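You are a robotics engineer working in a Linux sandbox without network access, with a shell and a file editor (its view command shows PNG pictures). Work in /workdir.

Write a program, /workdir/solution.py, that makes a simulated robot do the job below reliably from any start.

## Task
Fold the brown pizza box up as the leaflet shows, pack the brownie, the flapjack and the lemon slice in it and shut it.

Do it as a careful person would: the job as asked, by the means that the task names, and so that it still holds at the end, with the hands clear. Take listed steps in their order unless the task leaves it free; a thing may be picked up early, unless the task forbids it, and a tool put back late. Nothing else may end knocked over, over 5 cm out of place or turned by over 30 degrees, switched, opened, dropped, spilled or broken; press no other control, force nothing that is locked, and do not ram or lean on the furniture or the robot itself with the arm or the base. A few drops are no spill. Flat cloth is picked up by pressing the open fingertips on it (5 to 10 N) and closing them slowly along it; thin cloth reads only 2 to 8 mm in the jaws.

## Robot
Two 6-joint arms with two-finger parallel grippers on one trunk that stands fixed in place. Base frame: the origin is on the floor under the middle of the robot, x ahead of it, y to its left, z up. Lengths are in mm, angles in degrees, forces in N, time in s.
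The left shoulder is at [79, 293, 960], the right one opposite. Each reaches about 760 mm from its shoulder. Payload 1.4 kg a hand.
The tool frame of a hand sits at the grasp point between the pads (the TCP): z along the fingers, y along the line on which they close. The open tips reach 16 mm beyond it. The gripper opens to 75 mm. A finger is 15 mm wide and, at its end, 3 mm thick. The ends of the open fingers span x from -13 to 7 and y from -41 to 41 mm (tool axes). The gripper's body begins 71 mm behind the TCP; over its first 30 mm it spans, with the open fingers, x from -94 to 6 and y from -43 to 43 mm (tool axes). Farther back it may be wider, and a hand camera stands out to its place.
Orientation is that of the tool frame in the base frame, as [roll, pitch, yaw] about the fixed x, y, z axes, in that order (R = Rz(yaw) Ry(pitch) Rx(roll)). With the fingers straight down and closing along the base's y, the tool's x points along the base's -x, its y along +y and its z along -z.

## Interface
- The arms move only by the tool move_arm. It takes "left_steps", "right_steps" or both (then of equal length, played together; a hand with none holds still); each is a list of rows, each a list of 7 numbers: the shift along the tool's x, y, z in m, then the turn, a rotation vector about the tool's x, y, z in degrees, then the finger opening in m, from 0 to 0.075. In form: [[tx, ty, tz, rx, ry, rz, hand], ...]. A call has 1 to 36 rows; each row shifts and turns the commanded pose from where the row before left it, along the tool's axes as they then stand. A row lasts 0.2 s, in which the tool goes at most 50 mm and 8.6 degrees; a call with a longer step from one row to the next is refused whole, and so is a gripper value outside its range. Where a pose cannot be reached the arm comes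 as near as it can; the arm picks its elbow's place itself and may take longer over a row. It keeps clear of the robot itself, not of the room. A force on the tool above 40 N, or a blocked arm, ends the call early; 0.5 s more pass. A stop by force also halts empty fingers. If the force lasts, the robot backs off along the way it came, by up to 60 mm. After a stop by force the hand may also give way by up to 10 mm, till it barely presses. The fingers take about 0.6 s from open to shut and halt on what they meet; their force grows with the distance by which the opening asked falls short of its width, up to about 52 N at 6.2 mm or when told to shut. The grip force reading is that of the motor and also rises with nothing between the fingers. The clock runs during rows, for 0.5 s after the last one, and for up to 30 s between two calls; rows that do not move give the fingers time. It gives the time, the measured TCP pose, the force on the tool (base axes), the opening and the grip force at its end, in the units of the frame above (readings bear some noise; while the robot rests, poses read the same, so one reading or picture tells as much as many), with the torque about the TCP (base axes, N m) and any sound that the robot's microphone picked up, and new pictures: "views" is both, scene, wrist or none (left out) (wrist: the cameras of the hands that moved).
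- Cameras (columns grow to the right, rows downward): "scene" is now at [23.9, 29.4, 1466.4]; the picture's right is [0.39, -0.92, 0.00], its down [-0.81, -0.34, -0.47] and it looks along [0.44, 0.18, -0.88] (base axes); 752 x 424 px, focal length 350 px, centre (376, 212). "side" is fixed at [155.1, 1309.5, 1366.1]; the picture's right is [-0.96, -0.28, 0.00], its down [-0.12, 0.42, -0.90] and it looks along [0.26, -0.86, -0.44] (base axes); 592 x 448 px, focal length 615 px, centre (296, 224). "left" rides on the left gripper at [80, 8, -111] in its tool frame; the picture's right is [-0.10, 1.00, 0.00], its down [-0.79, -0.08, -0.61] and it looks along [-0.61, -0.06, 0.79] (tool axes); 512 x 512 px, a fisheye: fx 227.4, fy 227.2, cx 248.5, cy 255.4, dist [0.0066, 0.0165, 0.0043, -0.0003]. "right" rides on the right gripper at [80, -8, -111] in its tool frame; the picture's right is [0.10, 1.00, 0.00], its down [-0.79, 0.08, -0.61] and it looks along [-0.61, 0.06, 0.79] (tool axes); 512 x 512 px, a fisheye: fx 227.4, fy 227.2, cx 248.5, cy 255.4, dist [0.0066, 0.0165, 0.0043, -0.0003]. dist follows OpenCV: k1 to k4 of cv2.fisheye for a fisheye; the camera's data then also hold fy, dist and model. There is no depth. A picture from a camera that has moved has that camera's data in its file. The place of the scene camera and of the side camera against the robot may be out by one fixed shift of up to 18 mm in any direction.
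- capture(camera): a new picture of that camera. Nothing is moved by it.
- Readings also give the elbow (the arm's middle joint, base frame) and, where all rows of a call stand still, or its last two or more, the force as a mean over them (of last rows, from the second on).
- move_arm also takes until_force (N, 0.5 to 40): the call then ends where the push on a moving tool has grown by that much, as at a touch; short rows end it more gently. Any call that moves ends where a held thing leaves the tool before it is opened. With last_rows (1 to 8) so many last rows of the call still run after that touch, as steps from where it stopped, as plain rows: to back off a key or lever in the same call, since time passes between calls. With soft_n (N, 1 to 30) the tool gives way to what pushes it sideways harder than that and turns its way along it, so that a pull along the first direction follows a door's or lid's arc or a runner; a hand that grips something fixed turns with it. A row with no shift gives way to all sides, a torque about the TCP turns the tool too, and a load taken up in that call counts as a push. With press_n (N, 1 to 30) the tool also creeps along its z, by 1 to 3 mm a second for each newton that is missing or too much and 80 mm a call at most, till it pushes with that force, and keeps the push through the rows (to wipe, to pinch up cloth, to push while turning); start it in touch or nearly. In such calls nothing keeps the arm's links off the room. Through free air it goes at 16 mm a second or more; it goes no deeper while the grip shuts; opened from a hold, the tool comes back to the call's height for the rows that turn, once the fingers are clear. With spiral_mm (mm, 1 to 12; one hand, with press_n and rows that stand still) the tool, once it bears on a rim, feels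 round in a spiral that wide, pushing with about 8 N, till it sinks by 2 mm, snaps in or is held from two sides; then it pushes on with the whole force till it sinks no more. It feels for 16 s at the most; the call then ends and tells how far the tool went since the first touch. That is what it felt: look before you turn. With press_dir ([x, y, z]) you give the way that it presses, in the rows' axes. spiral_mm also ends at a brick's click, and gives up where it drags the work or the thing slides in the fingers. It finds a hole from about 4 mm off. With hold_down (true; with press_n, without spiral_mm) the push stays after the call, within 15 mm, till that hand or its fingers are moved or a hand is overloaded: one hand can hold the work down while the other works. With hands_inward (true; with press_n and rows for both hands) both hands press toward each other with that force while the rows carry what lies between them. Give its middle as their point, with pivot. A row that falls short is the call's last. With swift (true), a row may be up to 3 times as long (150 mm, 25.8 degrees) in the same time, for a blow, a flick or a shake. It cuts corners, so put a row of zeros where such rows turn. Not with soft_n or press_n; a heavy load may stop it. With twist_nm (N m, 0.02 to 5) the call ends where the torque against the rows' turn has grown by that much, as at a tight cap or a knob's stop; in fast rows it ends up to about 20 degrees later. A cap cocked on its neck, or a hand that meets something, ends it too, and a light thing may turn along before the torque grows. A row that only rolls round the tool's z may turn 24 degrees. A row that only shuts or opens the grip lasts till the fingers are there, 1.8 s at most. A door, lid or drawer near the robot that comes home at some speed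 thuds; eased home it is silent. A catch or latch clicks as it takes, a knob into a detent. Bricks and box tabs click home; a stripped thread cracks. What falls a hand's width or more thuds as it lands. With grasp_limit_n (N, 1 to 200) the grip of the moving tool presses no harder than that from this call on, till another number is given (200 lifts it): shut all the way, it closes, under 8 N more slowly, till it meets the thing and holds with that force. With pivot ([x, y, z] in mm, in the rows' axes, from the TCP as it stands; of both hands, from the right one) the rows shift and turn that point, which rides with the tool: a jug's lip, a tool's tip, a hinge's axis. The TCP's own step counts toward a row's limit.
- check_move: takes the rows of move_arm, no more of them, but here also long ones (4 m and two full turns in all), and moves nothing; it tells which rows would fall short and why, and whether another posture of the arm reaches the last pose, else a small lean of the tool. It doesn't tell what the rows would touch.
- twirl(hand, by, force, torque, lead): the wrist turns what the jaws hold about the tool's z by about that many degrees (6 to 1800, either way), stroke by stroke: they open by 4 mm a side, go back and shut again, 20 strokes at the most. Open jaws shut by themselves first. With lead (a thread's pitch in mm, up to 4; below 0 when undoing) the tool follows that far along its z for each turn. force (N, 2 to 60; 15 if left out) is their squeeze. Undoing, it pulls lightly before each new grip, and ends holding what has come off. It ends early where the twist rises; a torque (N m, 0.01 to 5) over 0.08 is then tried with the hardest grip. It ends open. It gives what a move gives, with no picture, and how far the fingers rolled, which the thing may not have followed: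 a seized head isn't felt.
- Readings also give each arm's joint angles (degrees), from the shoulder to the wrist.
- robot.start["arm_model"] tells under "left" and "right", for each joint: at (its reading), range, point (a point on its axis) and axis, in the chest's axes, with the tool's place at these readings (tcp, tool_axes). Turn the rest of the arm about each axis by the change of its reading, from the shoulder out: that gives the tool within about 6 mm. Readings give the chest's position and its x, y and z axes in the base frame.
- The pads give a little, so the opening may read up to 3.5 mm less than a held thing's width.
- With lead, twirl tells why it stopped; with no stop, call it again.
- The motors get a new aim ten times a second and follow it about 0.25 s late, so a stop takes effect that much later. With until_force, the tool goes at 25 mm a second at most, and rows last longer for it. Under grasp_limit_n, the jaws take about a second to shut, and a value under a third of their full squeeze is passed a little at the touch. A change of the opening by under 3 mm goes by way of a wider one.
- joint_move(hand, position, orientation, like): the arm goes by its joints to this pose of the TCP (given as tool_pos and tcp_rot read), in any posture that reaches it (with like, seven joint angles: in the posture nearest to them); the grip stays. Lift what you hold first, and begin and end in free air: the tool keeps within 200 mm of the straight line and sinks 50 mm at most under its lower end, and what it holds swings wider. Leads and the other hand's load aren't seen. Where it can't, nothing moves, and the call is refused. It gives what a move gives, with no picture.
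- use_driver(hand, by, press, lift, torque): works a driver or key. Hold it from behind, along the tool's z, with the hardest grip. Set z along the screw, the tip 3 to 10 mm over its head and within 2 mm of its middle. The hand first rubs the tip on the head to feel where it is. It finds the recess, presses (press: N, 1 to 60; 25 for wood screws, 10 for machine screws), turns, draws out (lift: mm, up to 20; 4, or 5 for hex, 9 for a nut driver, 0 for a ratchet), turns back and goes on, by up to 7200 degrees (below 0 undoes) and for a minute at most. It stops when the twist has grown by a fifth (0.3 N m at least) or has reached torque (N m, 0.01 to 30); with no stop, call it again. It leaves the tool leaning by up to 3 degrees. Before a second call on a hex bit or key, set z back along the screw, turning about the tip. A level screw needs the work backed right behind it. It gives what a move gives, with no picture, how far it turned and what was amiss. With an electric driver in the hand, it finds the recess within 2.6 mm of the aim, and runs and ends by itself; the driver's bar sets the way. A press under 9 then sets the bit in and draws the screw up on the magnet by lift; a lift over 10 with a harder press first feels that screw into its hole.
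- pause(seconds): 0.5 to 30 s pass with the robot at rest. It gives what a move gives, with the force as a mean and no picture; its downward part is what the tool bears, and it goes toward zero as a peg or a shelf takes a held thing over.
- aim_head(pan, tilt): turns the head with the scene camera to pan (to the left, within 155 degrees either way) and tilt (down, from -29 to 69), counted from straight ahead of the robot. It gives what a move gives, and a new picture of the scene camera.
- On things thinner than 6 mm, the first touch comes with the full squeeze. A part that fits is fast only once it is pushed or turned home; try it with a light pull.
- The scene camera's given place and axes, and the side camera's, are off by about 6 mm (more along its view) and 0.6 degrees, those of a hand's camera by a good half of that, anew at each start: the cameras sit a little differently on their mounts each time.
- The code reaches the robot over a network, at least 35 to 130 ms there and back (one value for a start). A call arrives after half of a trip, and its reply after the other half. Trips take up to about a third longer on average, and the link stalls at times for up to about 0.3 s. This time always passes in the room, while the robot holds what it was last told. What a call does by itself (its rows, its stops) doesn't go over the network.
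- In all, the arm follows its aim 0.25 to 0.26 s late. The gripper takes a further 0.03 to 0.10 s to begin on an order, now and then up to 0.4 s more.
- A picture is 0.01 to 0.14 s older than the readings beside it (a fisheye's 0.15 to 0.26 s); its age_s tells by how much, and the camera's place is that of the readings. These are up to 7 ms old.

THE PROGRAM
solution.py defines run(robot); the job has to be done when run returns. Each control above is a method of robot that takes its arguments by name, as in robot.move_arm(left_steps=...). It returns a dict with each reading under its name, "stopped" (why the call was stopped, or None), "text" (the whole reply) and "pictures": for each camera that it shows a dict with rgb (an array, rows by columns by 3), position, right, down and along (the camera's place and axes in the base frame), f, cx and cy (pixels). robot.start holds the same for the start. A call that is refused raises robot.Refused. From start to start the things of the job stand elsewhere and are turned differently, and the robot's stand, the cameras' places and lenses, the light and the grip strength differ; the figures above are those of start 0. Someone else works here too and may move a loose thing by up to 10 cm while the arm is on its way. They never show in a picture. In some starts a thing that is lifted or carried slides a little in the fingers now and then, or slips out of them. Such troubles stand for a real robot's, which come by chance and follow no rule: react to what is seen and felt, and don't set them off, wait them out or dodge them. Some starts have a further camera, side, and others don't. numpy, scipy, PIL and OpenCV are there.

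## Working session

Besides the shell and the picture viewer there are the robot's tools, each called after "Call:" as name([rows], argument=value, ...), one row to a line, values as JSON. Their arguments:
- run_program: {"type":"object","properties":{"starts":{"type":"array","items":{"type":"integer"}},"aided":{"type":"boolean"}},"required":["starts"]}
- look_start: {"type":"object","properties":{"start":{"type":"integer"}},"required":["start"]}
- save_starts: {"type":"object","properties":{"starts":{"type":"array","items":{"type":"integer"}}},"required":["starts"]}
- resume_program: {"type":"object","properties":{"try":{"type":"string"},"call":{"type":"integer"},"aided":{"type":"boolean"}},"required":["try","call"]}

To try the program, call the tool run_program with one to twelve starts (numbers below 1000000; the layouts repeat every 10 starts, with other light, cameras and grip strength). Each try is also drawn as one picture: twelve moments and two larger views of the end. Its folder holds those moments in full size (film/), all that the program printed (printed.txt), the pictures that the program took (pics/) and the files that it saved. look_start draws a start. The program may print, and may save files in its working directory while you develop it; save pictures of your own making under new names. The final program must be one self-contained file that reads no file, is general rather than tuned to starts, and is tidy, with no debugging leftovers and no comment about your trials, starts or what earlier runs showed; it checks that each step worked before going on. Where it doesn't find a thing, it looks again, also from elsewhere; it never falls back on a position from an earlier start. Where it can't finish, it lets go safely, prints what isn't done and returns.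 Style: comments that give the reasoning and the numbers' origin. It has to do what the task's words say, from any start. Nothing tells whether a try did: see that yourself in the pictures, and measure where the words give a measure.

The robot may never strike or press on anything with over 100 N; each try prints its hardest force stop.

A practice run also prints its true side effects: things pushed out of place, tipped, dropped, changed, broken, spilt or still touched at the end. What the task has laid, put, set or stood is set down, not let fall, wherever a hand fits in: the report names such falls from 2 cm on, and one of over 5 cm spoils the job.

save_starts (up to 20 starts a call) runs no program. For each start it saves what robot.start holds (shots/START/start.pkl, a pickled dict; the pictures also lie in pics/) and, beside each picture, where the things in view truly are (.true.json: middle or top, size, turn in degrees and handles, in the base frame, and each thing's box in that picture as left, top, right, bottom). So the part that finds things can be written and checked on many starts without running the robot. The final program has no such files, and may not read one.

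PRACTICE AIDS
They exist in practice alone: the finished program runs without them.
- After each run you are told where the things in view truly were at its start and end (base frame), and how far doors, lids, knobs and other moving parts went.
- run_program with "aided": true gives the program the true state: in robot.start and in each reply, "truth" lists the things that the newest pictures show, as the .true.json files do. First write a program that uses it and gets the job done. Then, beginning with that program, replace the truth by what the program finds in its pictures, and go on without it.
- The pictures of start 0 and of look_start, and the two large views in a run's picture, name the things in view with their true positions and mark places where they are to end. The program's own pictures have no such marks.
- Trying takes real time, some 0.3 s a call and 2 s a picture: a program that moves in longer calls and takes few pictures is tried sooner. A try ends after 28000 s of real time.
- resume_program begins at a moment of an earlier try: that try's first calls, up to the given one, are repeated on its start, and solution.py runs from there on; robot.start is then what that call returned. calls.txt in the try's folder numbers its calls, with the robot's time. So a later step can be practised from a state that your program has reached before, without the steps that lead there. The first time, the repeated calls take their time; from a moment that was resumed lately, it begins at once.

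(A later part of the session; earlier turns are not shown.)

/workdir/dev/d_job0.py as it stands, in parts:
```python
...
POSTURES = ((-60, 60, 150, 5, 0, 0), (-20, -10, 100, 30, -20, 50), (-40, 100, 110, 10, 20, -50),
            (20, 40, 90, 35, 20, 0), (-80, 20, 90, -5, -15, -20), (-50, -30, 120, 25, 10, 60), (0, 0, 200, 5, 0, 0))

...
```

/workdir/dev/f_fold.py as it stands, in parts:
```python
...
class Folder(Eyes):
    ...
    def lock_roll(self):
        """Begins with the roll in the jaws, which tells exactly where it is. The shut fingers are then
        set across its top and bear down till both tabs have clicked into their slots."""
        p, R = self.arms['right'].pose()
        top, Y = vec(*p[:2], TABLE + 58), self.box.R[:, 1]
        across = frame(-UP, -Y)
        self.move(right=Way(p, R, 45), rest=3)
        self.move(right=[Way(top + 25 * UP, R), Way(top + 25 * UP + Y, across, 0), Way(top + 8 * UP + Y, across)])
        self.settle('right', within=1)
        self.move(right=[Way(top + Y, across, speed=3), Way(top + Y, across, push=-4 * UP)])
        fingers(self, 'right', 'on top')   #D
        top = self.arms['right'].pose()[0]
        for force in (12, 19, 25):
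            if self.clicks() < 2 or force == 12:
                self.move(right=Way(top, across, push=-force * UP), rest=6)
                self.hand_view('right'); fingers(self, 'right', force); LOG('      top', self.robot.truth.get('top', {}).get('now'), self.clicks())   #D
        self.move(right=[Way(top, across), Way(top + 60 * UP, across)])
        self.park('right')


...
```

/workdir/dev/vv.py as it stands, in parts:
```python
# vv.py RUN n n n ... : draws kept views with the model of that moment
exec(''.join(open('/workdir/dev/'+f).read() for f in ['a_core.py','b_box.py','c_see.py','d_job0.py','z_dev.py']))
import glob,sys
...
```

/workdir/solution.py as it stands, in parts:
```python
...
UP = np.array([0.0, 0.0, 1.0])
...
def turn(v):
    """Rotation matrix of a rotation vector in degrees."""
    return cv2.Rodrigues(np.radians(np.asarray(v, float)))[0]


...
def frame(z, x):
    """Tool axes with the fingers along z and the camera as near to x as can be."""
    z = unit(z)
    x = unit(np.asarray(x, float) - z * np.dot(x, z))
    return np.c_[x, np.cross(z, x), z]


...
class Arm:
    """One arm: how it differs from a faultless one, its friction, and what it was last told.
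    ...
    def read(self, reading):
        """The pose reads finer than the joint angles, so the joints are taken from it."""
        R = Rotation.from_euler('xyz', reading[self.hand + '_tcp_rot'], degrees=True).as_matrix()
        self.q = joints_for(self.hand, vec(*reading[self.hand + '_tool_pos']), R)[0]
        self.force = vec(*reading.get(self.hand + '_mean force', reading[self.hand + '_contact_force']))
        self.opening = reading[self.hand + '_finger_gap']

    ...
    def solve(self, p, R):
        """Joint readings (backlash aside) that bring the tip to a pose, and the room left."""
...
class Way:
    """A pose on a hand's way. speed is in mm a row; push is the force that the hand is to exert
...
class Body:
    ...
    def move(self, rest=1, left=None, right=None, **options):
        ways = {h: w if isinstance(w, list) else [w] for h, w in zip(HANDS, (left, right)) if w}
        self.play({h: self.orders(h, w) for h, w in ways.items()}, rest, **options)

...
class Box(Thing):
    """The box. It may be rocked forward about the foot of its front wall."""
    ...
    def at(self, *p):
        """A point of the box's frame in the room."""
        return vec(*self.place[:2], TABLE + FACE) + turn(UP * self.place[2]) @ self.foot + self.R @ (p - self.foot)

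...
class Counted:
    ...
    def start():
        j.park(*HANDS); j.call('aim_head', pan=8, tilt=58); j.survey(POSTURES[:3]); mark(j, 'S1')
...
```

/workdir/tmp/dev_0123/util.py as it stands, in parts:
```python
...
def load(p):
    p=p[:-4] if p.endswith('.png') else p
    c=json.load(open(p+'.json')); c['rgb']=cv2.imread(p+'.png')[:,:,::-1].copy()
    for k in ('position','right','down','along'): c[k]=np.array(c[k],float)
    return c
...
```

```bash
cd /workdir/dev; cat h_cake.py
```

```text
# ---------------------------------------------------------------- the cakes

GRASP = 8          # the fingers' ends above a cake's underside: the arm may be 4 mm off
LEAN = 10          # more, and the fingers' sloping backs would meet the far wall inside the box


def cake_axes(yaw):
    """Jaws across a cake whose length lies along `yaw`; the camera is at the end that `yaw` points from."""
    return frame(-UP, -heading(yaw)) @ turn((0, -LEAN, 0))


def patch(place, length=CAKE[0], width=CAKE[1]):
    """A rectangle on the table."""
    return place[:2] + np.array(whole([(length / 2, -width / 2), (length / 2, width / 2)])) @ turn(UP * place[2])[:2, :2].T


def apart(a, b):
    """The gap between two convex patches of the table, each given by its points; below 0 if they overlap."""
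    return max((q @ edges[:, :2].T + edges[:, 2]).min(0).max() for edges, q in ((ConvexHull(a).equations, b), (ConvexHull(b).equations, a)))


def footprint(box):
    return np.concatenate(box.corners())[:, :2]


class Packer(Lidder):
    taken = None       # the pose in which the right hand took the cake that it holds

    def grasp_yaw(self, x, y, yaw):
        """Of the two ways round to take a cake, the one that leaves more room, and that room: to the joints'
        limits, or from the hand's camera (110 mm behind the tip) to the robot's own stand."""
        def room(a):
            return min(x - 110 * cosd(a) - 205, *(self.arms['right'].solve(vec(x, y, TABLE + z), cake_axes(a))[1] for z in (5, 86)))
        best = max(yaw, yaw + 180, key=room)
        return best, room(best)

    def out_of_reach(self, name):
        return self.grasp_yaw(*self.cakes[name].place)[1] < 12

    def cake_in(self, view, cake, within, least=0.5):
        """The cake as a picture shows it, if it lies within so many mm of where it is thought to be."""
        seen, score = search(cake, view, vec(*within), np.arange(-90, 90, 10))
        LOG('   cake', cake.name, '%.2f' % score)   #D
        return refine(seen, [view], {'place': (10, 10, 10)}, (4, 2, 1.5)) if score > least else None

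    def find_cake(self, name):
        """Looks for a cake on the whole table: with the scene camera, then with the right hand's."""
        low, high = vec(self.edge, self.end), vec(780, 330)
        anywhere = Cake(name, *(low + high) / 2, 0)
        self.park('right')
        cake = self.cake_in(self.scene_view(), anywhere, (high - low) / 2)
        for x, y in ((400, -200), (550, -150), (420, 0)):
            if not cake:
                self.move(right=self.look_way('right', vec(x, y, TABLE + 200)), rest=2)
                cake = self.cake_in(self.hand_view('right'), anywhere, (high - low) / 2)
        if not cake:
            raise Failed('the %s is nowhere to be seen' % name)
        self.cakes[name] = cake
        versus(self, 'found', cake)   #D

    def hover(self, name, way_for):
        """Brings the right hand over a cake, and follows it if the hand's camera shows it elsewhere."""
        for _ in range(3):
            cake = self.cakes[name]
            self.move(right=way_for(cake.place), rest=2)
            seen = self.cake_in(self.hand_view('right'), cake, (130, 130))
            if not seen:
                raise Failed('the %s is not where it was' % name)
            self.cakes[name] = seen
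            versus(self, 'hover', seen)   #D
            if seen.distance(cake.place) < 20:
                break
        return self.cakes[name].place

    def draw(self, name, goal):
        """Presses lightly on a cake that is too far off to be lifted, and draws it nearer."""
        def over(place):
            p = vec(*place[:2], TABLE + 70)
            return Way(p, hand_axes('right', p, self.least_lean('right', [p], 90), 0, 90), 0, free=True)
        place = self.hover(name, over)
        points = np.linspace((*place[:2], TABLE + CAKE[2]), (*goal[:2], TABLE + CAKE[2]), 9)
        lean = self.least_lean('right', [points[0] + 40 * UP], 90)
        axes = [hand_axes('right', p, lean, 0, 90) for p in points]
        points = [p + lowest(R) * UP for p, R in zip(points, axes)]
        self.move(right=Way(points[0] + 10 * UP, axes[0], speed=20))
        self.settle('right', within=2)
        self.move(right=[Way(points[0], axes[0], speed=4), Way(points[0], axes[0], push=-3 * UP)])
        self.move(right=[Way(p, R, push=3 * (0.5 * unit(p - o) - UP), speed=15) for p, o, R in zip(points[1:], points, axes[1:])])
        where(self, 'right', 'drawn')   #D
        self.move(right=[Way(points[-1], axes[-1]), Way(points[-1] + 70 * UP, axes[-1])])

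    def lift(self, name):
        def over(place, z=86, **more):
            return Way((*place[:2], TABLE + z), cake_axes(self.grasp_yaw(*place)[0]), 64, **more)
        arm, place = self.arms['right'], self.hover(name, lambda place: over(place, free=True))
        self.move(right=[over(place, 60), over(place, 36)])
        self.settle('right', within=2)
        self.move(right=[over(place, GRASP + 6, speed=12), over(place, GRASP, speed=3)])
        self.settle('right', within=1.5)
        where(self, 'right', 'round')   #D
        self.play({'right': [(arm.told, 0.0)]}, rest=6, grasp_limit_n=12)
        fingers(self, 'right', 'cake')   #D
        self.taken = arm.aim
        if not 35 < arm.opening < 44:
            raise Failed('the fingers did not get the %s across its width' % name)
        self.move(right=[Way(arm.aim[0] + 12 * UP, arm.aim[1], speed=6), Way(arm.aim[0] + 80 * UP, arm.aim[1], speed=22)], rest=2, carrying=True)

    def bring_over(self, p, R):
        """Carries a cake at a height where it clears the box's walls (58 mm) by 2 cm."""
        self.move(right=Way((*p[:2], TABLE + 88), R, speed=30, free=True), rest=2, carrying=True)
        self.settle('right', within=2)

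    def set_down(self, p, R):
        self.move(right=[Way(p + 7 * UP, R, speed=12), Way(p, R, speed=3), Way(p, R, push=-1.2 * UP)], carrying=True)
        fingers(self, 'right', 'laid')   #D
        self.let_go()

    def let_go(self):
        arm = self.arms['right']
        self.play({'right': [(arm.told, max(50.0, arm.opening + 5))]}, rest=3, grasp_limit_n=200)
        self.taken = None
        self.move(right=Way(arm.aim[0] + 30 * UP, arm.aim[1], speed=12))

    def withdraw(self):
        """A cake that is still in the fingers goes back to where it was taken from."""
        arm = self.arms['right']
        if self.taken and 35 < arm.opening < 44:
            p, R = arm.pose()
            self.move(right=Way((*p[:2], TABLE + 88), R, speed=15))
            self.bring_over(*self.taken)
            self.set_down(*self.taken)
        elif self.taken:
            self.let_go()
        super().withdraw()

    def free_spot(self, name, keep_out, drawn):
        """A place for a cake where the fingers get round it, as near the table's corner as can be, so
        that there is room for the next. One that is drawn keeps its turn and needs a free way."""
        cake = self.cakes[name]
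        others = [c.place for n, c in self.cakes.items() if n != name]
        spots = [vec(x, y, yaw) for x in np.arange(self.edge + 35, 560, 10) for y in np.arange(-290, -140, 10)
                 for yaw in ([cake.place[2]] if drawn else (90, 0))]
        for spot in sorted(spots, key=lambda s: cake.distance(s) if drawn else s[0] + 0.5 * abs(s[1] + 230) - s[2] / 3):
            ground = patch(spot)
            way = np.r_[ground, patch(cake.place)]
            if ((ground.min(0) > (self.edge + 10, self.end + 6)).all() and apart(ground, keep_out) > (0 if drawn else 15)
                    and all(apart(patch(spot, 104, 68), patch(other, 104, 68)) > 0 for other in others)
                    and not (drawn and any(apart(way, patch(other)) < 4 for other in others))
                    and self.grasp_yaw(*spot)[1] > (22 if drawn else 15)):
                return spot

    def clear_cakes(self):
        """Moves any cake aside that lies where the box will be slid and folded."""
        places = np.linspace(self.sides_place(), np.add(EARS_PLACE, (0, -15, 0)), 4)
        keep_out = np.concatenate([footprint(Box(*place)) for place in places])
        self.park(*HANDS)
        for name in CAKES:
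            self.find_cake(name)
        for _ in range(8):
            names = sorted((n for n, c in self.cakes.items() if apart(patch(c.place), keep_out) < 6), key=lambda n: self.cakes[n].place[0])
            plans = [(n, self.out_of_reach(n), self.free_spot(n, keep_out, self.out_of_reach(n))) for n in names]
            plans = [plan for plan in plans if plan[2] is not None]
            LOG('clear', names, plans)   #D
            if not plans:
                return
            name, far, spot = plans[0]
            try:
                if far:
                    self.draw(name, spot)
                else:
                    self.lift(name)
                    p, R = vec(*spot[:2], TABLE + GRASP), cake_axes(self.grasp_yaw(*spot)[0])
                    self.bring_over(p, R)
                    self.set_down(p, R)
            except Failed as why:
                print('moving the %s aside: %s' % (name, why))
                LOG('!!', why)   #D
            self.withdraw()
            self.find_cake(name)

    def in_box(self, name):
        """A cake's place in the box's frame, or None if it lies outside."""
        x, y, _ = self.box.local(vec(*self.cakes[name].place[:2], TABLE))
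        return (x, y) if max(abs(x), abs(y)) < 80 else None

    def lay(self, name, y):
        """Puts the held cake across the box. A last look tells whether it has slid along the fingers, or the box has moved."""
        for _ in range(3):
            box = self.box
            self.bring_over(box.at(-22, y, 0), cake_axes(box.place[2]))
            view, (p, R) = self.hand_view('right'), self.arms['right'].pose()
            self.box = self.seen_in(view)
            if self.box.distance(box.place) < 15:
                break
        along = np.arange(10, 100)
        own = sample(view.coloured(name), view.pixels(p - GRASP * UP + along[:, None] * unit(R[:, 0] * (1, 1, 0))))
        slid = along[np.cumsum(2 * own - 1).argmax()] - CAKE[0] / 2
        LOG('   slid', slid)   #D
        if abs(slid) > 24:
            raise Failed('the %s is not held by its middle' % name)
        # Beyond x = -10 the fingers' sloping backs would meet the far wall.
        p, R = self.box.at(min(-20 + slid, -10), y, FACE + GRASP), cake_axes(self.box.place[2])
        self.move(right=Way(p + 62 * UP, R, speed=10), carrying=True)
        self.set_down(p, R)
        self.cakes[name] = self.cakes[name].moved((*(p - slid * self.box.R[:, 0])[:2], self.box.place[2]))

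    def shove(self, name, slot):
        """The open fingers need room beside a cake, so the last way to the front or the back wall is a push."""
        (x, y), s, R = self.in_box(name), np.sign(slot), cake_axes(self.box.place[2])

        def way(y, z, **more):
            return Way(self.box.at(min(x, -12), y, FACE + z), R, **more)
        if self.arms['right'].aim[0][2] > TABLE + 60:
            self.move(right=way(y - 34 * s, 80, gap=0, free=True))
        self.move(right=[way(y - 34 * s, 38, gap=0), way(y - 34 * s, 9, speed=12), way(slot - 24 * s, 9, speed=5),
                         way(slot - 42 * s, 9), way(slot - 42 * s, 38)])

    def look_for(self, name):
        """Looks into the box for a cake, then round the table."""
        inside = Cake(name, *self.box.place)
        inside.floor = TABLE + CARD
        view = self.look(hand='right')
        seen = self.cake_in(view, inside.moved(self.box.place), (66, 66), 0.25)
        if seen:
            self.cakes[name] = seen
            versus(self, 'inside', seen)   #D
        if not (seen and self.in_box(name)):
            self.find_cake(name)

    def pack(self):
        self.take_wall()
        self.carry(420, 15, 22)
        self.leave_wall()
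        self.park(*HANDS)
        self.look(hand='right')
        for name in CAKES:
            self.find_cake(name)
        mark(self, 'M')   #D
        for slot in (58, -58, 0):
            name = min((n for n in CAKES if not self.in_box(n)),
                       key=lambda n: (self.out_of_reach(n), np.hypot(*(self.cakes[n].place[:2] - (430, -200)))))

            def done():
                return self.in_box(name) and self.in_box(name)[1] * slot >= 50 * abs(slot)

            def step():
                if not self.in_box(name):
                    if self.out_of_reach(name):
                        return self.draw(name, self.free_spot(name, footprint(self.box), True))
                    middle = np.mean([(self.in_box(n) or (0, 0))[1] for n in CAKES if n != name])
                    self.lift(name)
                    self.lay(name, 36 * np.sign(slot) or middle)
                if slot:
                    self.shove(name, slot)
                self.move(right=Way(self.arms['right'].aim[0] + 50 * UP, self.arms['right'].aim[1]))
            self.insist('packing the ' + name, done, step, lambda: self.look_for(name), 6)
        mark(self, 'M1')   #D
```

```bash
cd /workdir/dev; python3 - <<'E'
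import re
s=open('dry').read()
s=s.replace("""arm.opening=40 if any(k in here() for k in ('lift:','set_down','bring_over','lay:')) else 8 if 'take_wall' in here() or 'roll' in here() else 2""",
"""arm.opening=40 if fs()&{'lift','set_down','bring_over','lay'} else 8 if fs()&{'take_wall','roll_over','lock_roll'} else 2""")
s=s.replace("low={}; cur={}","def fs(): return {f.name for f in traceback.extract_stack()}\nlow={}; cur={}")
open('dry','w').write(s)
s=open('f_fold.py').read()
s=s.replace("""        across = frame(-UP, -Y)
        self.move(right=Way(p, R, 45), rest=3)
        self.move(right=[Way(top + 25 * UP, R), Way(top + 25 * UP + Y, across, 0), Way(top + 8 * UP + Y, across)])""",
"""        across = frame(-UP, -Y) @ turn((12, 0, 0))
        self.move(right=Way(p, R, 45), rest=3)
        self.move(right=[Way(top + 20 * UP, R), Way(top + 20 * UP + Y, across, 0), Way(top + 8 * UP + Y, across)])""")
open('f_fold.py','w').write(s)
E
cat > /workdir/tmp/q.py <<'E'
import sys,pickle; sys.path.insert(0,'/workdir')
import solution as S, numpy as np
st=pickle.load(open('/workdir/shots/5/start.pkl','rb'))
arm=S.Arm('right',st)
b=S.Box(415,112,2); Y=b.R[:,1]
for z in (58,78,118):
  p=b.at(-12,-93,z)
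  for sx in (1,-1):
    for t in ((0,0,0),(12,0,0),(-12,0,0),(20,0,0),(-20,0,0),(0,-15,0),(0,15,0),(12,-10,0),(-12,-10,0)):
        R=S.frame(-S.UP,sx*Y)@S.turn(t); q,r=arm.solve(p,R); print(z,sx,t,R[:,2].round(2),round(r),q.round())
E
../mkall; python3 /workdir/tmp/q.py
```

```text
58 1 (0, 0, 0) [ 0.  0. -1.] -8 [ 38.  45.  79.  55.  90. 126.]
58 1 (12, 0, 0) [-0.2 -0.  -1. ] -5 [ 36.  57.  59.  74.  83. 123.]
58 1 (-12, 0, 0) [ 0.2  0.  -1. ] -11 [ 41.  37.  95.  39.  98. 129.]
58 1 (20, 0, 0) [-0.3 -0.  -0.9] -2 [ 34.  68.  40.  90.  80. 120.]
58 1 (-20, 0, 0) [ 0.3  0.  -0.9] -12 [ 44.  33. 104.  28. 103. 130.]
58 1 (0, -15, 0) [ 0.  -0.3 -1. ] -14 [ 43.  56.  59.  75. 101. 132.]
58 1 (0, 15, 0) [-0.   0.3 -1. ] -4 [ 33.  40.  94.  38.  77. 122.]
58 1 (12, -10, 0) [-0.2 -0.2 -1. ] -9 [ 39.  66.  41.  89.  91. 127.]
58 1 (-12, -10, 0) [ 0.2 -0.2 -1. ] -14 [ 45.  43.  84.  51. 105. 132.]
58 -1 (0, 0, 0) [ 0.  0. -1.] 10 [ 46.  61.  51.  69.  90. -46.]
58 -1 (12, 0, 0) [ 0.2  0.  -1. ] 34 [ 50.  50.  71.  50.  99. -43.]
58 -1 (-12, 0, 0) [-0.2 -0.  -1. ] -16 [ 44.  80.  14.  95.  82. -49.]
58 -1 (20, 0, 0) [ 0.3  0.  -0.9] 48 [ 52.  46.  81.  40. 105. -42.]
58 -1 (-20, 0, 0) [-0.3 -0.  -0.9] -32 [ 42.  81.  14. 100.  77. -52.]
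58 -1 (0, -15, 0) [-0.   0.3 -1. ] 39 [ 42.  48.  74.  48.  79. -49.]
58 -1 (0, 15, 0) [ 0.  -0.3 -1. ] -19 [ 50.  82.  14.  96. 100. -41.]
58 -1 (12, -10, 0) [ 0.2  0.2 -1. ] 51 [ 47.  43.  84.  37.  91. -45.]
58 -1 (-12, -10, 0) [-0.2  0.2 -1. ] 2 [ 41.  65.  41.  76.  75. -52.]
78 1 (0, 0, 0) [ 0.  0. -1.] -8 [ 38.  44.  77.  59.  90. 126.]
78 1 (12, 0, 0) [-0.2 -0.  -1. ] -5 [ 36.  56.  57.  78.  83. 123.]
78 1 (-12, 0, 0) [ 0.2  0.  -1. ] -11 [ 41.  35.  93.  42.  98. 129.]
78 1 (20, 0, 0) [-0.3 -0.  -0.9] -6 [ 34.  68.  36.  94.  80. 120.]
78 1 (-20, 0, 0) [ 0.3  0.  -0.9] -12 [ 44.  31. 102.  32. 103. 130.]
78 1 (0, -15, 0) [ 0.  -0.3 -1. ] -14 [ 43.  55.  56.  79. 101. 132.]
78 1 (0, 15, 0) [-0.   0.3 -1. ] -4 [ 33.  38.  92.  42.  77. 122.]
78 1 (12, -10, 0) [-0.2 -0.2 -1. ] -9 [ 39.  66.  37.  93.  91. 127.]
78 1 (-12, -10, 0) [ 0.2 -0.2 -1. ] -14 [ 45.  41.  82.  55. 105. 132.]
78 -1 (0, 0, 0) [ 0.  0. -1.] 7 [ 46.  60.  47.  73.  90. -46.]
78 -1 (12, 0, 0) [ 0.2  0.  -1. ] 31 [ 50.  49.  69.  54.  99. -43.]
78 -1 (-12, 0, 0) [-0.2 -0.  -1. ] -18 [ 44.  78.  14.  97.  82. -49.]
78 -1 (20, 0, 0) [ 0.3  0.  -0.9] 45 [ 52.  44.  80.  43. 105. -42.]
78 -1 (-20, 0, 0) [-0.3 -0.  -0.9] -34 [ 42.  79.  14. 102.  77. -52.]
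78 -1 (0, -15, 0) [-0.   0.3 -1. ] 35 [ 42.  46.  72.  52.  79. -49.]
78 -1 (0, 15, 0) [ 0.  -0.3 -1. ] -22 [ 50.  80.  14.  98. 100. -41.]
78 -1 (12, -10, 0) [ 0.2  0.2 -1. ] 47 [ 47.  41.  83.  41.  91. -45.]
78 -1 (-12, -10, 0) [-0.2  0.2 -1. ] -1 [ 41.  65.  37.  81.  75. -52.]
118 1 (0, 0, 0) [ 0.  0. -1.] -8 [ 38.  41.  72.  67.  90. 126.]
118 1 (12, 0, 0) [-0.2 -0.  -1. ] -5 [ 36.  54.  50.  86.  83. 123.]
118 1 (-12, 0, 0) [ 0.2  0.  -1. ] -11 [ 41.  32.  89.  50.  98. 129.]
118 1 (20, 0, 0) [-0.3 -0.  -0.9] -21 [ 34.  74.  14. 109.  80. 120.]
118 1 (-20, 0, 0) [ 0.3  0.  -0.9] -12 [ 44.  27.  98.  39. 103. 130.]
118 1 (0, -15, 0) [ 0.  -0.3 -1. ] -14 [ 43.  54.  48.  87. 101. 132.]
118 1 (0, 15, 0) [-0.   0.3 -1. ] -4 [ 33.  34.  88.  50.  77. 122.]
118 1 (12, -10, 0) [-0.2 -0.2 -1. ] -21 [ 39.  73.  14. 109.  91. 127.]
118 1 (-12, -10, 0) [ 0.2 -0.2 -1. ] -14 [ 45.  38.  77.  63. 105. 132.]
118 -1 (0, 0, 0) [ 0.  0. -1.] 0 [ 46.  60.  38.  82.  90. -46.]
118 -1 (12, 0, 0) [ 0.2  0.  -1. ] 24 [ 50.  47.  63.  61.  99. -43.]
118 -1 (-12, 0, 0) [-0.2 -0.  -1. ] -25 [ 44.  74.  14. 101.  82. -49.]
118 -1 (20, 0, 0) [ 0.3  0.  -0.9] 38 [ 52.  41.  75.  50. 105. -42.]
118 -1 (-20, 0, 0) [-0.3 -0.  -0.9] -40 [ 42.  75.  14. 106.  77. -52.]
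118 -1 (0, -15, 0) [-0.   0.3 -1. ] 27 [ 42.  44.  66.  60.  79. -49.]
118 -1 (0, 15, 0) [ 0.  -0.3 -1. ] -27 [ 50.  75.  14. 102. 100. -41.]
118 -1 (12, -10, 0) [ 0.2  0.2 -1. ] 39 [ 47.  38.  78.  49.  91. -45.]
118 -1 (-12, -10, 0) [-0.2  0.2 -1. ] -8 [ 41.  71.  16.  96.  75. -52.]
```

```bash
cd /workdir/dev; python3 - <<'E'
s=open('d_job0.py').read()
s=s.replace("""            (20, 40, 90, 35, 20, 0), (-80, 20, 90, -5, -15, -20), (-50, -30, 120, 25, 10, 60), (0, 0, 200, 5, 0, 0))""",
"""            (0, 0, 200, 5, 0, 0), (20, 40, 90, 35, 20, 0), (-80, 20, 90, -5, -15, -20), (-50, -30, 120, 25, 10, 60))""")
open('d_job0.py','w').write(s)
E
../mkall; time ./dry; nproc
```

```text
0  f>330,-260 b>387,40 f>414,-25 l~520,-190 l>401,7
1  b>387,40 f~517,-190 f>414,-25 l~527,-220 l>401,7
2  f>387,40 b>414,-25 l~530,-290 l>401,7
3  f>387,40 l>414,-25 b~342,-270 b>401,7
4  f>387,40 b>414,-25 l~518,-180 l>401,7
5  f>357,-230 l~517,-180 b>387,40 f>414,-25 l>401,7
6  b>387,40 f>414,-25 l~530,-240 l>401,7
7  b>273,-230 l>343,-230 l>387,40 b>414,-25 f~513,-160 f>401,7
8  f~480,-170 f>320,-180 b>387,40 f>414,-25 l~510,-150 l>401,7
9  b>325,-230 b>387,40 f~515,-170 f>414,-25 l~515,-170 l>401,7
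right run:1841 start:1832 6 L8 [392. 120. 891.] [ 55.  52.  47.  62. 110.  47.]
apart fold_ears:1184 push_ear:1153 32 L9 row 20
apart fold_ears:1184 push_ear:1156 39 L9 row 0
left fold_wing:1379 bend:1351 9 L0 [ 239.   89. 1017.] [55.  2. 90. 79. 97. -4.]
left fold_wing:1379 bend:1364 9 L9 [ 249.   98. 1020.] [47.  2. 89. 79. 90.  2.]
left fold_lid_edges:1398 look_at_lid:1308 12 L9 [ 270.  121. 1022.] [40. -1. 92. 76. 90.  2.]
right start:1832 park:811 8 L6 [ 236. -486.  990.] [-41.   3.  95.  80.  91. -34.]
plate bring:1023 slide:1015 32 L4 row 8
right run:1841 second:1834 12 L4 [372. 159. 901.] [ 64.  50.  53.  54. 102. -57.]
right withdraw:1286 withdraw:940 9 L8 [ 457. -177.  951.] [11. 31. 67. 79. 90. 84.]
left start:1832 park:811 5 L9 [290. 117. 996.] [33. 12. 84. 83. 89. 36.]
2
real	0m39.324s
user	0m39.004s
sys	0m0.135s
```

Call:
run_program(starts=[10,13,18], aided=true)

```text
start 10: the program ran to its end; ended at 1012 s after 467 calls; force stops 0; side effects: none; picture: runs/070_start10/film.png
truly, at the start (base frame, mm): brown pizza box middle [458.0, 228.0, 741.0], turned -4.0 degrees; brownie middle [405.0, -169.0, 750.0], turned -7.0 degrees; brown pizza box inside top [458.0, 230.0, 743.0], turned -4.0 degrees; flapjack middle [408.0, -67.0, 750.0], turned -80.0 degrees; lemon slice middle [685.0, -143.0, 750.0], turned 64.0 degrees; brown pizza box left front ear middle [332.0, 114.0, 741.0], turned to -0.0 degrees (shut 90.0, open 0.0); brown pizza box left side middle [340.0, 236.0, 741.0], turned to 0.0 degrees (shut 90.0, open 0.0); brown pizza box front wall middle [450.0, 105.0, 741.0], turned to -0.0 degrees (shut 90.0, open 0.0); brown pizza box wall top middle [448.0, 75.0, 741.0], turned to -0.0 degrees (shut 90.0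, open 0.0); brown pizza box inner wall middle [446.0, 46.0, 741.0], turned to -0.0 degrees (shut 90.0, open 0.0); brown pizza box left back ear middle [349.0, 358.0, 741.0], turned to 0.0 degrees (shut 90.0, open 0.0); brown pizza box back wall middle [466.0, 351.0, 741.0], turned to -0.0 degrees (shut 90.0, open 0.0); brown pizza box right front ear middle [567.0, 98.0, 741.0], turned to -0.0 degrees (shut 90.0, open 0.0); brown pizza box right side middle [576.0, 220.0, 741.0], turned to 0.0 degrees (shut 90.0, open 0.0); brown pizza box right back ear middle [584.0, 342.0, 741.0], turned to 0.0 degrees (shut 90.0, open 0.0); brown pizza box left lid wing middle [367.0, 480.0, 741.0], turned to 0.0 degrees (shut 90.0, open 0.0)
truly, at the end (base frame, mm): brown pizza box middle [418.0, 85.0, 741.0], turned 6.0 degrees; brownie middle [381.0, 132.0, 753.0], turned 14.0 degrees; brown pizza box inside top [418.0, 87.0, 743.0], turned 6.0 degrees; flapjack middle [403.0, 29.0, 753.0], turned -171.0 degrees; lemon slice middle [393.0, 80.0, 753.0], turned 7.0 degrees; brown pizza box left back ear middle [346.0, 172.0, 768.0], turned to 89.6 degrees (shut 90.0, open 0.0); brown pizza box back wall middle [408.0, 182.0, 768.0], turned to 89.6 degrees (shut 90.0, open 0.0); brown pizza box right back ear middle [470.0, 185.0, 768.0], turned to 89.6 degrees (shut 90.0, open 0.0); brown pizza box lid middle [417.0, 91.0, 791.0], turned to 92.5 degrees (shut 90.0, open 0.0); brown pizza box left lid wing middle [331.0, 79.0, 770.0], turned to 89.7 degrees (shut 90.0, open 0.0); brown pizza box left side middle [327.0, 76.0, 768.0], turned to 89.5 degrees (shut 90.0, open 0.0); brown pizza box right lid wing middle [504.0, 97.0, 770.0], turned to 90.5 degrees (shut 90.0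, open 0.0); brown pizza box right side middle [509.0, 95.0, 768.0], turned to 89.5 degrees (shut 90.0, open 0.0); brown pizza box wall top middle [428.0, -8.0, 795.0], turned to 81.4 degrees (shut 90.0, open 0.0); brown pizza box left front ear middle [366.0, -14.0, 768.0], turned to 89.6 degrees (shut 90.0, open 0.0); brown pizza box lid flap middle [427.0, 0.0, 766.0], turned to 87.7 degrees (shut 90.0, open 0.0)
truly, parts that move: brown pizza box left front ear turns from 90 (shut) to 0 (open) degrees: -0 at the start, -26.3 to 147 on the way, 89.6 at the end; brown pizza box left side turns from 90 (shut) to 0 (open) degrees: 0 at the start, 0 to 145.7 on the way, 89.5 at the end; brown pizza box front wall turns from 90 (shut) to 0 (open) degrees: -0 at the start, -0.1 to 90.5 on the way, 89.5 at the end; brown pizza box wall top turns from 90 (shut) to 0 (open) degrees: -0 at the start, -0.3 to 97.5 on the way, 81.4 at the end; brown pizza box inner wall turns from 90 (shut) to 0 (open) degrees: -0 at the start, -1 to 105.6 on the way, 97.7 at the end; brown pizza box left back ear turns from 90 (shut) to 0 (open) degrees: 0 at the start, -26.3 to 153.2 on the way, 89.6 at the end; brown pizza box back wall turns from 90 (shut) to 0 (open) degrees: -0 at the start, -2.3 to 90.5 on the way, 89.6 at the end; brown pizza box right front ear turns from 90 (shut) to 0 (open) degrees: -0 at the start, -21.4 to 151 on the way, 89.6 at the end

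start 13: the program ran to its end; ended at 520 s after 222 calls; force stops 0; side effects: bake box inner is still touched; bake box left dust is still touched; picture: runs/070_start13/film.png
truly, at the start (base frame, mm): brown pizza box middle [457.0, 71.0, 741.0], turned 22.0 degrees; brownie middle [300.0, -272.0, 750.0], turned 165.0 degrees; brown pizza box inside top [456.0, 73.0, 743.0], turned 22.0 degrees; flapjack middle [467.0, -188.0, 750.0], turned -166.0 degrees; lemon slice middle [460.0, -303.0, 750.0], turned -168.0 degrees; brown pizza box left back ear middle [301.0, 140.0, 741.0], turned to 0.0 degrees (shut 90.0, open 0.0); brown pizza box left side middle [348.0, 26.0, 741.0], turned to 0.0 degrees (shut 90.0, open 0.0); brown pizza box left front ear middle [394.0, -87.0, 741.0], turned to -0.0 degrees (shut 90.0, open 0.0); brown pizza box back wall middle [410.0, 185.0, 741.0], turned to -0.0 degrees (shut 90.0, open 0.0); brown pizza box left lid wing middle [264.0, 257.0, 741.0], turned to 0.0 degrees (shut 90.0, open 0.0); brown pizza box inner wall middle [526.0, -98.0, 741.0], turned to -0.0 degrees (shut 90.0, open 0.0); brown pizza box wall top middle [515.0, -70.0, 741.0], turned to -0.0 degrees (shut 90.0, open 0.0); brown pizza box lid middle [365.0, 294.0, 741.0], turned to 0.0 degrees (shut 90.0, open 0.0); brown pizza box front wall middle [504.0, -43.0, 741.0], turned to -0.0 degrees (shut 90.0, open 0.0); brown pizza box right back ear middle [520.0, 230.0, 741.0], turned to 0.0 degrees (shut 90.0, open 0.0); brown pizza box right side middle [566.0, 116.0, 741.0], turned to 0.0 degrees (shut 90.0, open 0.0)
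truly, at the end (base frame, mm): brown pizza box middle [314.0, 132.0, 742.0], turned 73.0 degrees; brownie middle [300.0, -272.0, 750.0], turned 165.0 degrees; brown pizza box inside top [312.0, 133.0, 743.0], turned 73.0 degrees; flapjack middle [467.0, -188.0, 750.0], turned -166.0 degrees; lemon slice middle [460.0, -303.0, 750.0], turned -168.0 degrees; brown pizza box inner wall middle [451.0, 91.0, 773.0], turned to 11.0 degrees (shut 90.0, open 0.0); brown pizza box left front ear middle [385.0, 43.0, 770.0], turned to 88.9 degrees (shut 90.0, open 0.0); brown pizza box wall top middle [457.0, 89.0, 745.0], turned to 93.5 degrees (shut 90.0, open 0.0); brown pizza box front wall middle [432.0, 97.0, 741.0], turned to -0.0 degrees (shut 90.0, open 0.0); brown pizza box right front ear middle [423.0, 167.0, 770.0], turned to 87.0 degrees (shut 90.0, open 0.0); brown pizza box left side middle [287.0, 42.0, 768.0], turned to 85.1 degrees (shut 90.0, open 0.0); brown pizza box right side middle [341.0, 222.0, 768.0], turned to 85.1 degrees (shut 90.0, open 0.0); brown pizza box left back ear middle [209.0, 96.0, 771.0], turned to 95.9 degrees (shut 90.0, open 0.0); brown pizza box right back ear middle [241.0, 221.0, 771.0], turned to 85.6 degrees (shut 90.0, open 0.0); brown pizza box back wall middle [196.0, 167.0, 741.0], turned to -2.2 degrees (shut 90.0, open 0.0); brown pizza box right lid wing middle [111.0, 306.0, 734.0], turned to 0.1 degrees (shut 90.0, open 0.0)
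truly, parts that move: brown pizza box left back ear turns from 90 (shut) to 0 (open) degrees: 0 at the start, -19.3 to 162.9 on the way, 95.9 at the end; brown pizza box left side turns from 90 (shut) to 0 (open) degrees: 0 at the start, 0 to 143.2 on the way, 85.1 at the end; brown pizza box left front ear turns from 90 (shut) to 0 (open) degrees: -0 at the start, -19.4 to 151.5 on the way, 88.9 at the end; brown pizza box back wall turns from 90 (shut) to 0 (open) degrees: -0 at the start, -2.2 to 0.5 on the way, -2.2 at the end; brown pizza box left lid wing turns from 90 (shut) to 0 (open) degrees: 0 at the start, 0 to 0.4 on the way, 0.3 at the end; brown pizza box inner wall turns from 90 (shut) to 0 (open) degrees: -0 at the start, -2 to 14.6 on the way, 11 at the end; brown pizza box wall top turns from 90 (shut) to 0 (open) degrees: -0 at the start, -0.3 to 93.5 on the way, 93.5 at the end; brown pizza box lid turns from 90 (shut) to 0 (open) degrees: 0 at the start, -0.1 to 0 on the way, -0 at the end

start 18: the program ran to its end; ended at 693 s after 315 calls; force stops 0; side effects: bake box front is still touched; bake box roll is still touched; bake box inner is still touched; picture: runs/070_start18/film.png
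truly, at the start (base frame, mm): brown pizza box middle [457.0, 251.0, 741.0], turned -16.0 degrees; brownie middle [398.0, -256.0, 750.0], turned -160.0 degrees; brown pizza box inside top [457.0, 253.0, 743.0], turned -16.0 degrees; flapjack middle [479.0, -40.0, 750.0], turned 124.0 degrees; lemon slice middle [634.0, -75.0, 750.0], turned -105.0 degrees; brown pizza box left front ear middle [309.0, 167.0, 741.0], turned to -0.0 degrees (shut 90.0, open 0.0); brown pizza box left side middle [344.0, 285.0, 741.0], turned to 0.0 degrees (shut 90.0, open 0.0); brown pizza box front wall middle [422.0, 133.0, 741.0], turned to -0.0 degrees (shut 90.0, open 0.0); brown pizza box wall top middle [414.0, 105.0, 741.0], turned to -0.0 degrees (shut 90.0, open 0.0); brown pizza box inner wall middle [405.0, 76.0, 741.0], turned to -0.0 degrees (shut 90.0, open 0.0); brown pizza box right front ear middle [535.0, 100.0, 741.0], turned to -0.0 degrees (shut 90.0, open 0.0); brown pizza box left back ear middle [379.0, 402.0, 741.0], turned to 0.0 degrees (shut 90.0, open 0.0); brown pizza box right side middle [570.0, 218.0, 741.0], turned to 0.0 degrees (shut 90.0, open 0.0); brown pizza box back wall middle [492.0, 370.0, 741.0], turned to -0.0 degrees (shut 90.0, open 0.0); brown pizza box right back ear middle [605.0, 335.0, 741.0], turned to 0.0 degrees (shut 90.0, open 0.0); brown pizza box left lid wing middle [423.0, 517.0, 741.0], turned to 0.0 degrees (shut 90.0, open 0.0)
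truly, at the end (base frame, mm): brown pizza box middle [311.0, -385.0, 871.0], turned -33.0 degrees; brownie middle [398.0, -256.0, 750.0], turned -160.0 degrees; brown pizza box inside top [312.0, -384.0, 872.0], turned -33.0 degrees; flapjack middle [358.0, -179.0, 750.0], turned 179.0 degrees; lemon slice middle [634.0, -75.0, 750.0], turned -105.0 degrees; brown pizza box wall top middle [267.0, -443.0, 954.0], turned to 33.5 degrees (shut 90.0, open 0.0); brown pizza box inner wall middle [271.0, -439.0, 930.0], turned to 122.1 degrees (shut 90.0, open 0.0); brown pizza box front wall middle [263.0, -453.0, 927.0], turned to 89.6 degrees (shut 90.0, open 0.0); brown pizza box left front ear middle [212.0, -416.0, 922.0], turned to 89.6 degrees (shut 90.0, open 0.0); brown pizza box right front ear middle [317.0, -484.0, 931.0], turned to 89.6 degrees (shut 90.0, open 0.0); brown pizza box left side middle [237.0, -327.0, 890.0], turned to 88.0 degrees (shut 90.0, open 0.0); brown pizza box right side middle [392.0, -427.0, 903.0], turned to 88.0 degrees (shut 90.0, open 0.0); brown pizza box left back ear middle [310.0, -271.0, 864.0], turned to 91.8 degrees (shut 90.0, open 0.0); brown pizza box right back ear middle [418.0, -336.0, 872.0], turned to 84.4 degrees (shut 90.0, open 0.0); brown pizza box back wall middle [377.0, -289.0, 832.0], turned to -1.1 degrees (shut 90.0, open 0.0); brown pizza box left lid wing middle [351.0, -136.0, 783.0], turned to -0.8 degrees (shut 90.0, open 0.0)
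truly, parts that move: brown pizza box left front ear turns from 90 (shut) to 0 (open) degrees: -0 at the start, -24 to 149.5 on the way, 89.6 at the end; brown pizza box left side turns from 90 (shut) to 0 (open) degrees: 0 at the start, 0 to 144.9 on the way, 88 at the end; brown pizza box front wall turns from 90 (shut) to 0 (open) degrees: -0 at the start, -0.1 to 90.5 on the way, 89.6 at the end; brown pizza box wall top turns from 90 (shut) to 0 (open) degrees: -0 at the start, -0.2 to 97.2 on the way, 33.5 at the end; brown pizza box inner wall turns from 90 (shut) to 0 (open) degrees: -0 at the start, -0 to 122.1 on the way, 122.1 at the end; brown pizza box right front ear turns from 90 (shut) to 0 (open) degrees: -0 at the start, -18.6 to 151.2 on the way, 89.6 at the end; brown pizza box left back ear turns from 90 (shut) to 0 (open) degrees: 0 at the start, -23.9 to 156.6 on the way, 91.8 at the end; brown pizza box right side turns from 90 (shut) to 0 (open) degrees: 0 at the start, 0 to 142.9 on the way, 88 at the end
```

```bash
ls -la --time-style=full-iso /workdir/runs | tail -4
```

```text
drwxr-xr-x  4 agent agent 4096 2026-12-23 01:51:29.298790140 +0000 069_start5
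drwxr-xr-x  4 agent agent 4096 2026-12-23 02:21:53.710867090 +0000 070_start10
drwxr-xr-x  4 agent agent 4096 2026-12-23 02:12:03.466842195 +0000 070_start13
drwxr-xr-x  4 agent agent 4096 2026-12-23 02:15:42.822851447 +0000 070_start18
```

```bash
cd /workdir; cat > lg <<'E'
#!/bin/bash
# lg RUN_start [width] [all]
f=$(ls -d /workdir/runs/*$1* | tail -1)/log.txt
sed "s/  */ /g; s/\[ /[/g; s/ \]/]/g; s/'//g; s/\.0\b//g; s/back ear/be/g; s/front ear/fe/g; s/: / /g" $f | cut -c1-${2:-200}
E
./lg 070_start13 | awk '/MARK K5/{p=1} p' | tail -50; echo ------; ./lg 070_start18 | awk '/MARK K5/{p=1} p' | tail -60
```

```text
== MARK K5 call 187 t 451.9
 confirm [0.6 1.4 0.2] [0.6 1.4 0.2] [246, 246, 247]
 196 engaged r at [-13.4 -206.6 -1.2] miss [-1.4 4. 0.2] F [-0.8 -10.7 4.4] gap 0.1
 197 lifted r at [-13.4 -193.2 42.3] miss [-1.4 0.3 -4.9] F [-6. -12.4 3.3] gap 0.1
 bears 60.1
 199 under r at [-13.6 -208.4 -0.9] miss [-1.6 2.2 0.5] F [-5.4 -6.6 2.2] gap 0.1
 200 second r at [-14.3 -174.1 67.9] miss [-2.3 -8.1 -0.9] F [-1. -5.1 -0.6] gap 0.1
 bears 32.6
 201 up r at [-9.9 -96.6 95.4] miss [2.1 4.4 4.4] F [-5.3 -5.9 0.4] gap 0.1
== MARK G call 201 t 482.1
 202 30 grip 0.8 gap 27.2 tips [-13.1 -88.8 88.3] [-13.5 -63. 96.9] F [5.3 2. 1.3]
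 203 60 grip 1.7 gap 52.6 tips [-15.8 -129.9 47.9] [-13.8 -81.1 67.5] F [0.9 -3.9 6.1]
 204 90 grip 0.5 gap 60.3 tips [-25. -132.3 14.4] [-23.2 -75.8 35.3] F [-4. -3. 3.1]
 207 120 grip 0 gap 41.8 tips [-21.5 -106.8 11.1] [-21.7 -65.8 19.3] F [-5.5 -4.1 1.6]
 208 150 grip 0.9 gap 27.8 tips [-11.9 -93.5 16.9] [-12.2 -65.7 18.9] F [-5.9 -4.9 1.3]
 209 low grip 9 gap 21.1 tips [-13. -89.7 16.3] [-12.8 -68.6 17.3] F [-5.5 -5.1 13.3]
 210 squeezed grip 51.8 gap 2.4 tips [-4.7 -65.9 36.] [-4.7 -63.6 36.3] F [0.2 2.7 6.3]
== MARK H call 210 t 501.5
 216 on top grip 49.1 gap 7.6 tips [7.1 -51.9 56.1] [-0.3 -51.1 54.3] F [0.5 3.2 5.2]
 218 12 grip 43.5 gap 6.3 tips [10.5 -43. 39.7] [4.4 -42.3 38.4] F [-4.4 -5.2 7.3]
 top 91.9 0
 220 19 grip 41.8 gap 6.2 tips [8.5 -42.2 38.] [2.5 -41.5 36.8] F [-4.2 -4.7 14.2]
 top 92.7 0
 222 25 grip 41.8 gap 6.2 tips [7.9 -42.2 38.1] [1.9 -41.4 36.9] F [-2. -1.9 14.8]
 top 93.5 0
~^^
 File "solution.py", line 1197, in roll_front
 self.roll_over(flap)
 ~~~~~~~~~~~~~~^^^^^^
 File "solution.py", line 1227, in roll_over
 self.lock_roll()
 ~~~~~~~~~~~~~~^^
 File "solution.py", line 1245, in lock_roll
 self.move(right=[Way(top, across), Way(top + 60 * UP, across)])
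 ~~~~~~~~~^^^^^^^^^^^^^^^^^^^^^^^^^^^^^^^^^^^^^^^^^^^^^^^^^^^^^^
 File "solution.py", line 262, in move
 self.play({h self.orders(h, w) for h, w in ways.items()}, rest, **options)
 ~~~~~~~~~~~^^^^^^
 File "solution.py", line 227, in orders
 out.append((arm.order(p, R, push0 + (w.push - push0) * t), gap0 + (gap - gap0) * t))
 ~~~~~~~~~^^^^^^^^^^^^^^^^^^^^^^^^^^^^^^^^^^^^
 File "solution.py", line 153, in order
 raise Failed(the %s hand cannot reach %s % (self.hand, np.round(p)))
<run_path>.Failed the right hand cannot reach [427. 62. 827.]

------
== MARK K5 call 269 t 610.3
 confirm [-0.7 0.1 -0.1] [-0.7 0.1 -0.1] [241, 241, 236]
 277 engaged r at [-10.5 -210.4 -0.1] miss [1.5 0.2 1.3] F [-3.2 -13. 4.4] gap 0.1
 278 lifted r at [-10.4 -188.9 44.4] miss [1.6 4.5 -2.8] F [-5.4 -11.7 3.9] gap 0.1
 bears 56.7
 280 under r at [-15.4 -210.6 -0.4] miss [-3.4 0. 1.] F [-5.8 -7.6 2.6] gap 0.1
 281 second r at [-12.5 -163.1 65.2] miss [-0.5 2.9 -3.5] F [0.4 -3.3 -1.8] gap 0.1
 bears 21.4
 282 up r at [-10.7 -96.9 92.1] miss [1.3 4.2 1.1] F [-4.7 -6.3 -0.3] gap 0.1
== MARK G call 282 t 639.2
 283 30 grip 0 gap 26.9 tips [-15.3 -94.5 83.] [-15.6 -68.8 90.8] F [6.3 0.9 1.4]
 284 60 grip 0.6 gap 52.2 tips [-13.9 -101.8 54.6] [-14.4 -55.2 78.1] F [0. 0.2 5.1]
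 285 90 grip 0.6 gap 60.5 tips [-12.1 -106.2 28.4] [-12.3 -51.7 54.7] F [-3.6 -0.8 2.8]
 288 120 grip 0.1 gap 44.9 tips [-13. -101.2 28.7] [-13.2 -57.6 39.6] F [-2.9 -3.9 4.9]
 # 289 [stopped in row 5 (right hand) the held thing left the tool; the commanded pose is now the measured one]
 293 150 grip 1.5 gap 28.1 tips [-11.7 -93.2 21.5] [-11.9 -65.2 23.7] F [-3.4 -3.2 7.4]
 294 low grip 14.4 gap 22.4 tips [-12. -93.8 13.8] [-12.1 -71.4 14.8] F [-4.9 -5.8 12.5]
 295 squeezed grip 40.3 gap 16.2 tips [-10.2 -91.1 15.7] [-10.3 -74.9 16.7] F [3. 1.6 2.4]
== MARK H call 295 t 660.9
 301 on top grip 51.9 gap 13.9 tips [2.2 -71.3 61.7] [-11.3 -70.5 58.4] F [1.6 4.3 7.8]
 303 12 grip 51.9 gap 12 tips [5. -64.4 51.2] [-6.7 -63.5 48.6] F [-3.7 -4.3 8.1]
 top 59.6 0
 305 19 grip 52 gap 11.9 tips [4.6 -64.1 50.2] [-7. -63.2 47.6] F [-2.3 -3.6 15.3]
 top 59.4 0
 307 25 grip 51.9 gap 11.9 tips [4.2 -64.3 49.6] [-7.4 -63.4 47.1] F [-2.2 -3. 19.9]
 top 59.4 0
 fit 0 326
 fit 0 116
 fit 0 419
 fit 20 343
 fit 0 353
 fit 35 415
Traceback (most recent call last):
 File "solution.py", line 1841, in run
 j.stage = k; stage(); j.stage = k + 1; mark(j, K%d % (k + 1))
 ~~~~~^^
 File "solution.py", line 1836, in front
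 j.roll_front(); j.look(); mark(j, I)
 ~~~~~~^^
 File "solution.py", line 910, in look
 raise Failed(the box is not where it was)
<run_path>.Failed the box is not where it was
```

```bash
cd /workdir; ./lg 070_start10 | awk '/MARK K5/{p=1} /MARK K6/{p=0} p' | tail -50; ./lg 070_start10 | grep -E "MARK|!!|#"
```

```text
== MARK K5 call 214 t 507.4
 confirm [-1.4 -0.1 -0.1] [-1.4 -0.1 -0.1] [235, 235, 229]
 222 engaged r at [-6.5 -208. 0.2] miss [5.5 2.6 1.6] F [1.4 -10.3 4.] gap 0.1
 223 lifted r at [-8.6 -129.5 44.1] miss [3.4 63.9 -3.1] F [-5.2 -2.7 0.2] gap 0.1
 bears 0.7
 225 under r at [-12. -209.8 0.1] miss [-0. 0.8 1.6] F [-0. -5.4 3.5] gap 0.1
 226 second r at [-10.4 -145.8 68.8] miss [1.6 20.2 0.1] F [0.3 -0.6 -2.2] gap 0.1
 bears 6
 233 engaged r at [-12.3 -208.4 0.] miss [-0.3 2.2 1.5] F [-4.8 -11.5 2.8] gap 0.1
 234 lifted r at [-12.2 -194.1 43.2] miss [-0.2 -0.6 -4.] F [-4.9 -12.9 3.5] gap 0.1
 bears 63.2
 236 under r at [-10.4 -209.9 -0.1] miss [1.6 0.7 1.4] F [-4.9 -6.7 1.5] gap 0.1
 237 second r at [-9.7 -166.4 68.7] miss [2.3 -0.4 -0.] F [-0.2 -4.6 -0.4] gap 0.1
 bears 26.3
 238 up r at [-9.4 -96.2 95.6] miss [2.6 4.8 4.6] F [-3.7 -6.1 -0.3] gap 0.1
== MARK G call 238 t 559.6
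 239 30 grip 0.1 gap 26.4 tips [-12.3 -88.6 85.1] [-12.7 -63.5 93.4] F [4.7 2.8 1.4]
 240 60 grip 0.1 gap 52 tips [-18.6 -103.2 53.5] [-18.8 -56.6 76.7] F [1.1 0.8 3.6]
 241 90 grip 0.9 gap 60.3 tips [-17.2 -106.6 27.2] [-17.1 -52.3 53.3] F [-3.6 -1. 3.7]
 244 120 grip 0.7 gap 40.9 tips [-17.5 -99.2 27.6] [-17.5 -59.5 37.5] F [-4.7 -5.8 5.9]
 # 245 [stopped in row 5 (right hand) the held thing left the tool; the commanded pose is now the measured one]
 # 246 [stopped in row 1 (right hand) the held thing left the tool; the commanded pose is now the measured one]
 250 150 grip 2 gap 27.5 tips [-15.6 -93.8 21.8] [-15.7 -66.4 23.8] F [0.9 -0.6 6.1]
 251 low grip 19.3 gap 22.4 tips [-17.2 -94.4 12.9] [-17.2 -72. 13.9] F [-3.9 -5.5 11.9]
 252 squeezed grip 52.2 gap 8.3 tips [-14.2 -89.6 15.4] [-14.3 -81.3 15.8] F [3.6 2.9 2.7]
== MARK H call 252 t 582.7
 # 256 [heard click, click]
 256 on top grip 40 gap 0 tips [-17. -85.5 55.4] [-17. -85.5 55.4] F [-1. -1.3 5.5]
 258 12 grip 40.5 gap 0 tips [-18. -84.5 54.5] [-18. -84.5 54.5] F [3.8 3. 11.2]
 top 80.7 2
 fit 364 374
 fit 364 374
V 262 look [426.4 119.2 5.8] err [4.7 1.3 0.2] front 90/90 top 78/81 inner 102/98 side+ 90/89 fe+ 90/90 be+ 90/85 side- 90/89 fe- 90/90 be- 90/90
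== MARK I call 263 t 606.6
== MARK S1 call 19 t 34.9
== MARK K1 call 19 t 34.9
== MARK K2 call 44 t 75.3
== MARK A call 95 t 182.1
== MARK K3 call 95 t 182.1
== MARK side- call 123 t 251.4
== MARK side+ call 150 t 322.8
== MARK K4 call 150 t 322.8
== MARK be call 191 t 435.4
== MARK fe call 214 t 507.4
== MARK K5 call 214 t 507.4
== MARK G call 238 t 559.6
 # 245 [stopped in row 5 (right hand) the held thing left the tool; the commanded pose is now the measured one]
 # 246 [stopped in row 1 (right hand) the held thing left the tool; the commanded pose is now the measured one]
== MARK H call 252 t 582.7
 # 256 [heard click, click]
== MARK I call 263 t 606.6
== MARK K6 call 263 t 606.6
== MARK J call 281 t 647.9
== MARK K7 call 281 t 647.9
== MARK wing+ call 297 t 688.5
== MARK wing- call 311 t 727.8
== MARK flap call 326 t 763.8
== MARK K8 call 326 t 763.8
== MARK M call 339 t 786
== MARK M1 call 421 t 925.8
== MARK K9 call 421 t 925.8
 # 436 [the right forearm leant on something, up to 5 N]
== MARK N call 438 t 954.9
== MARK O call 447 t 967.9
== MARK P call 459 t 984.3
== MARK K10 call 467 t 1011.6
```

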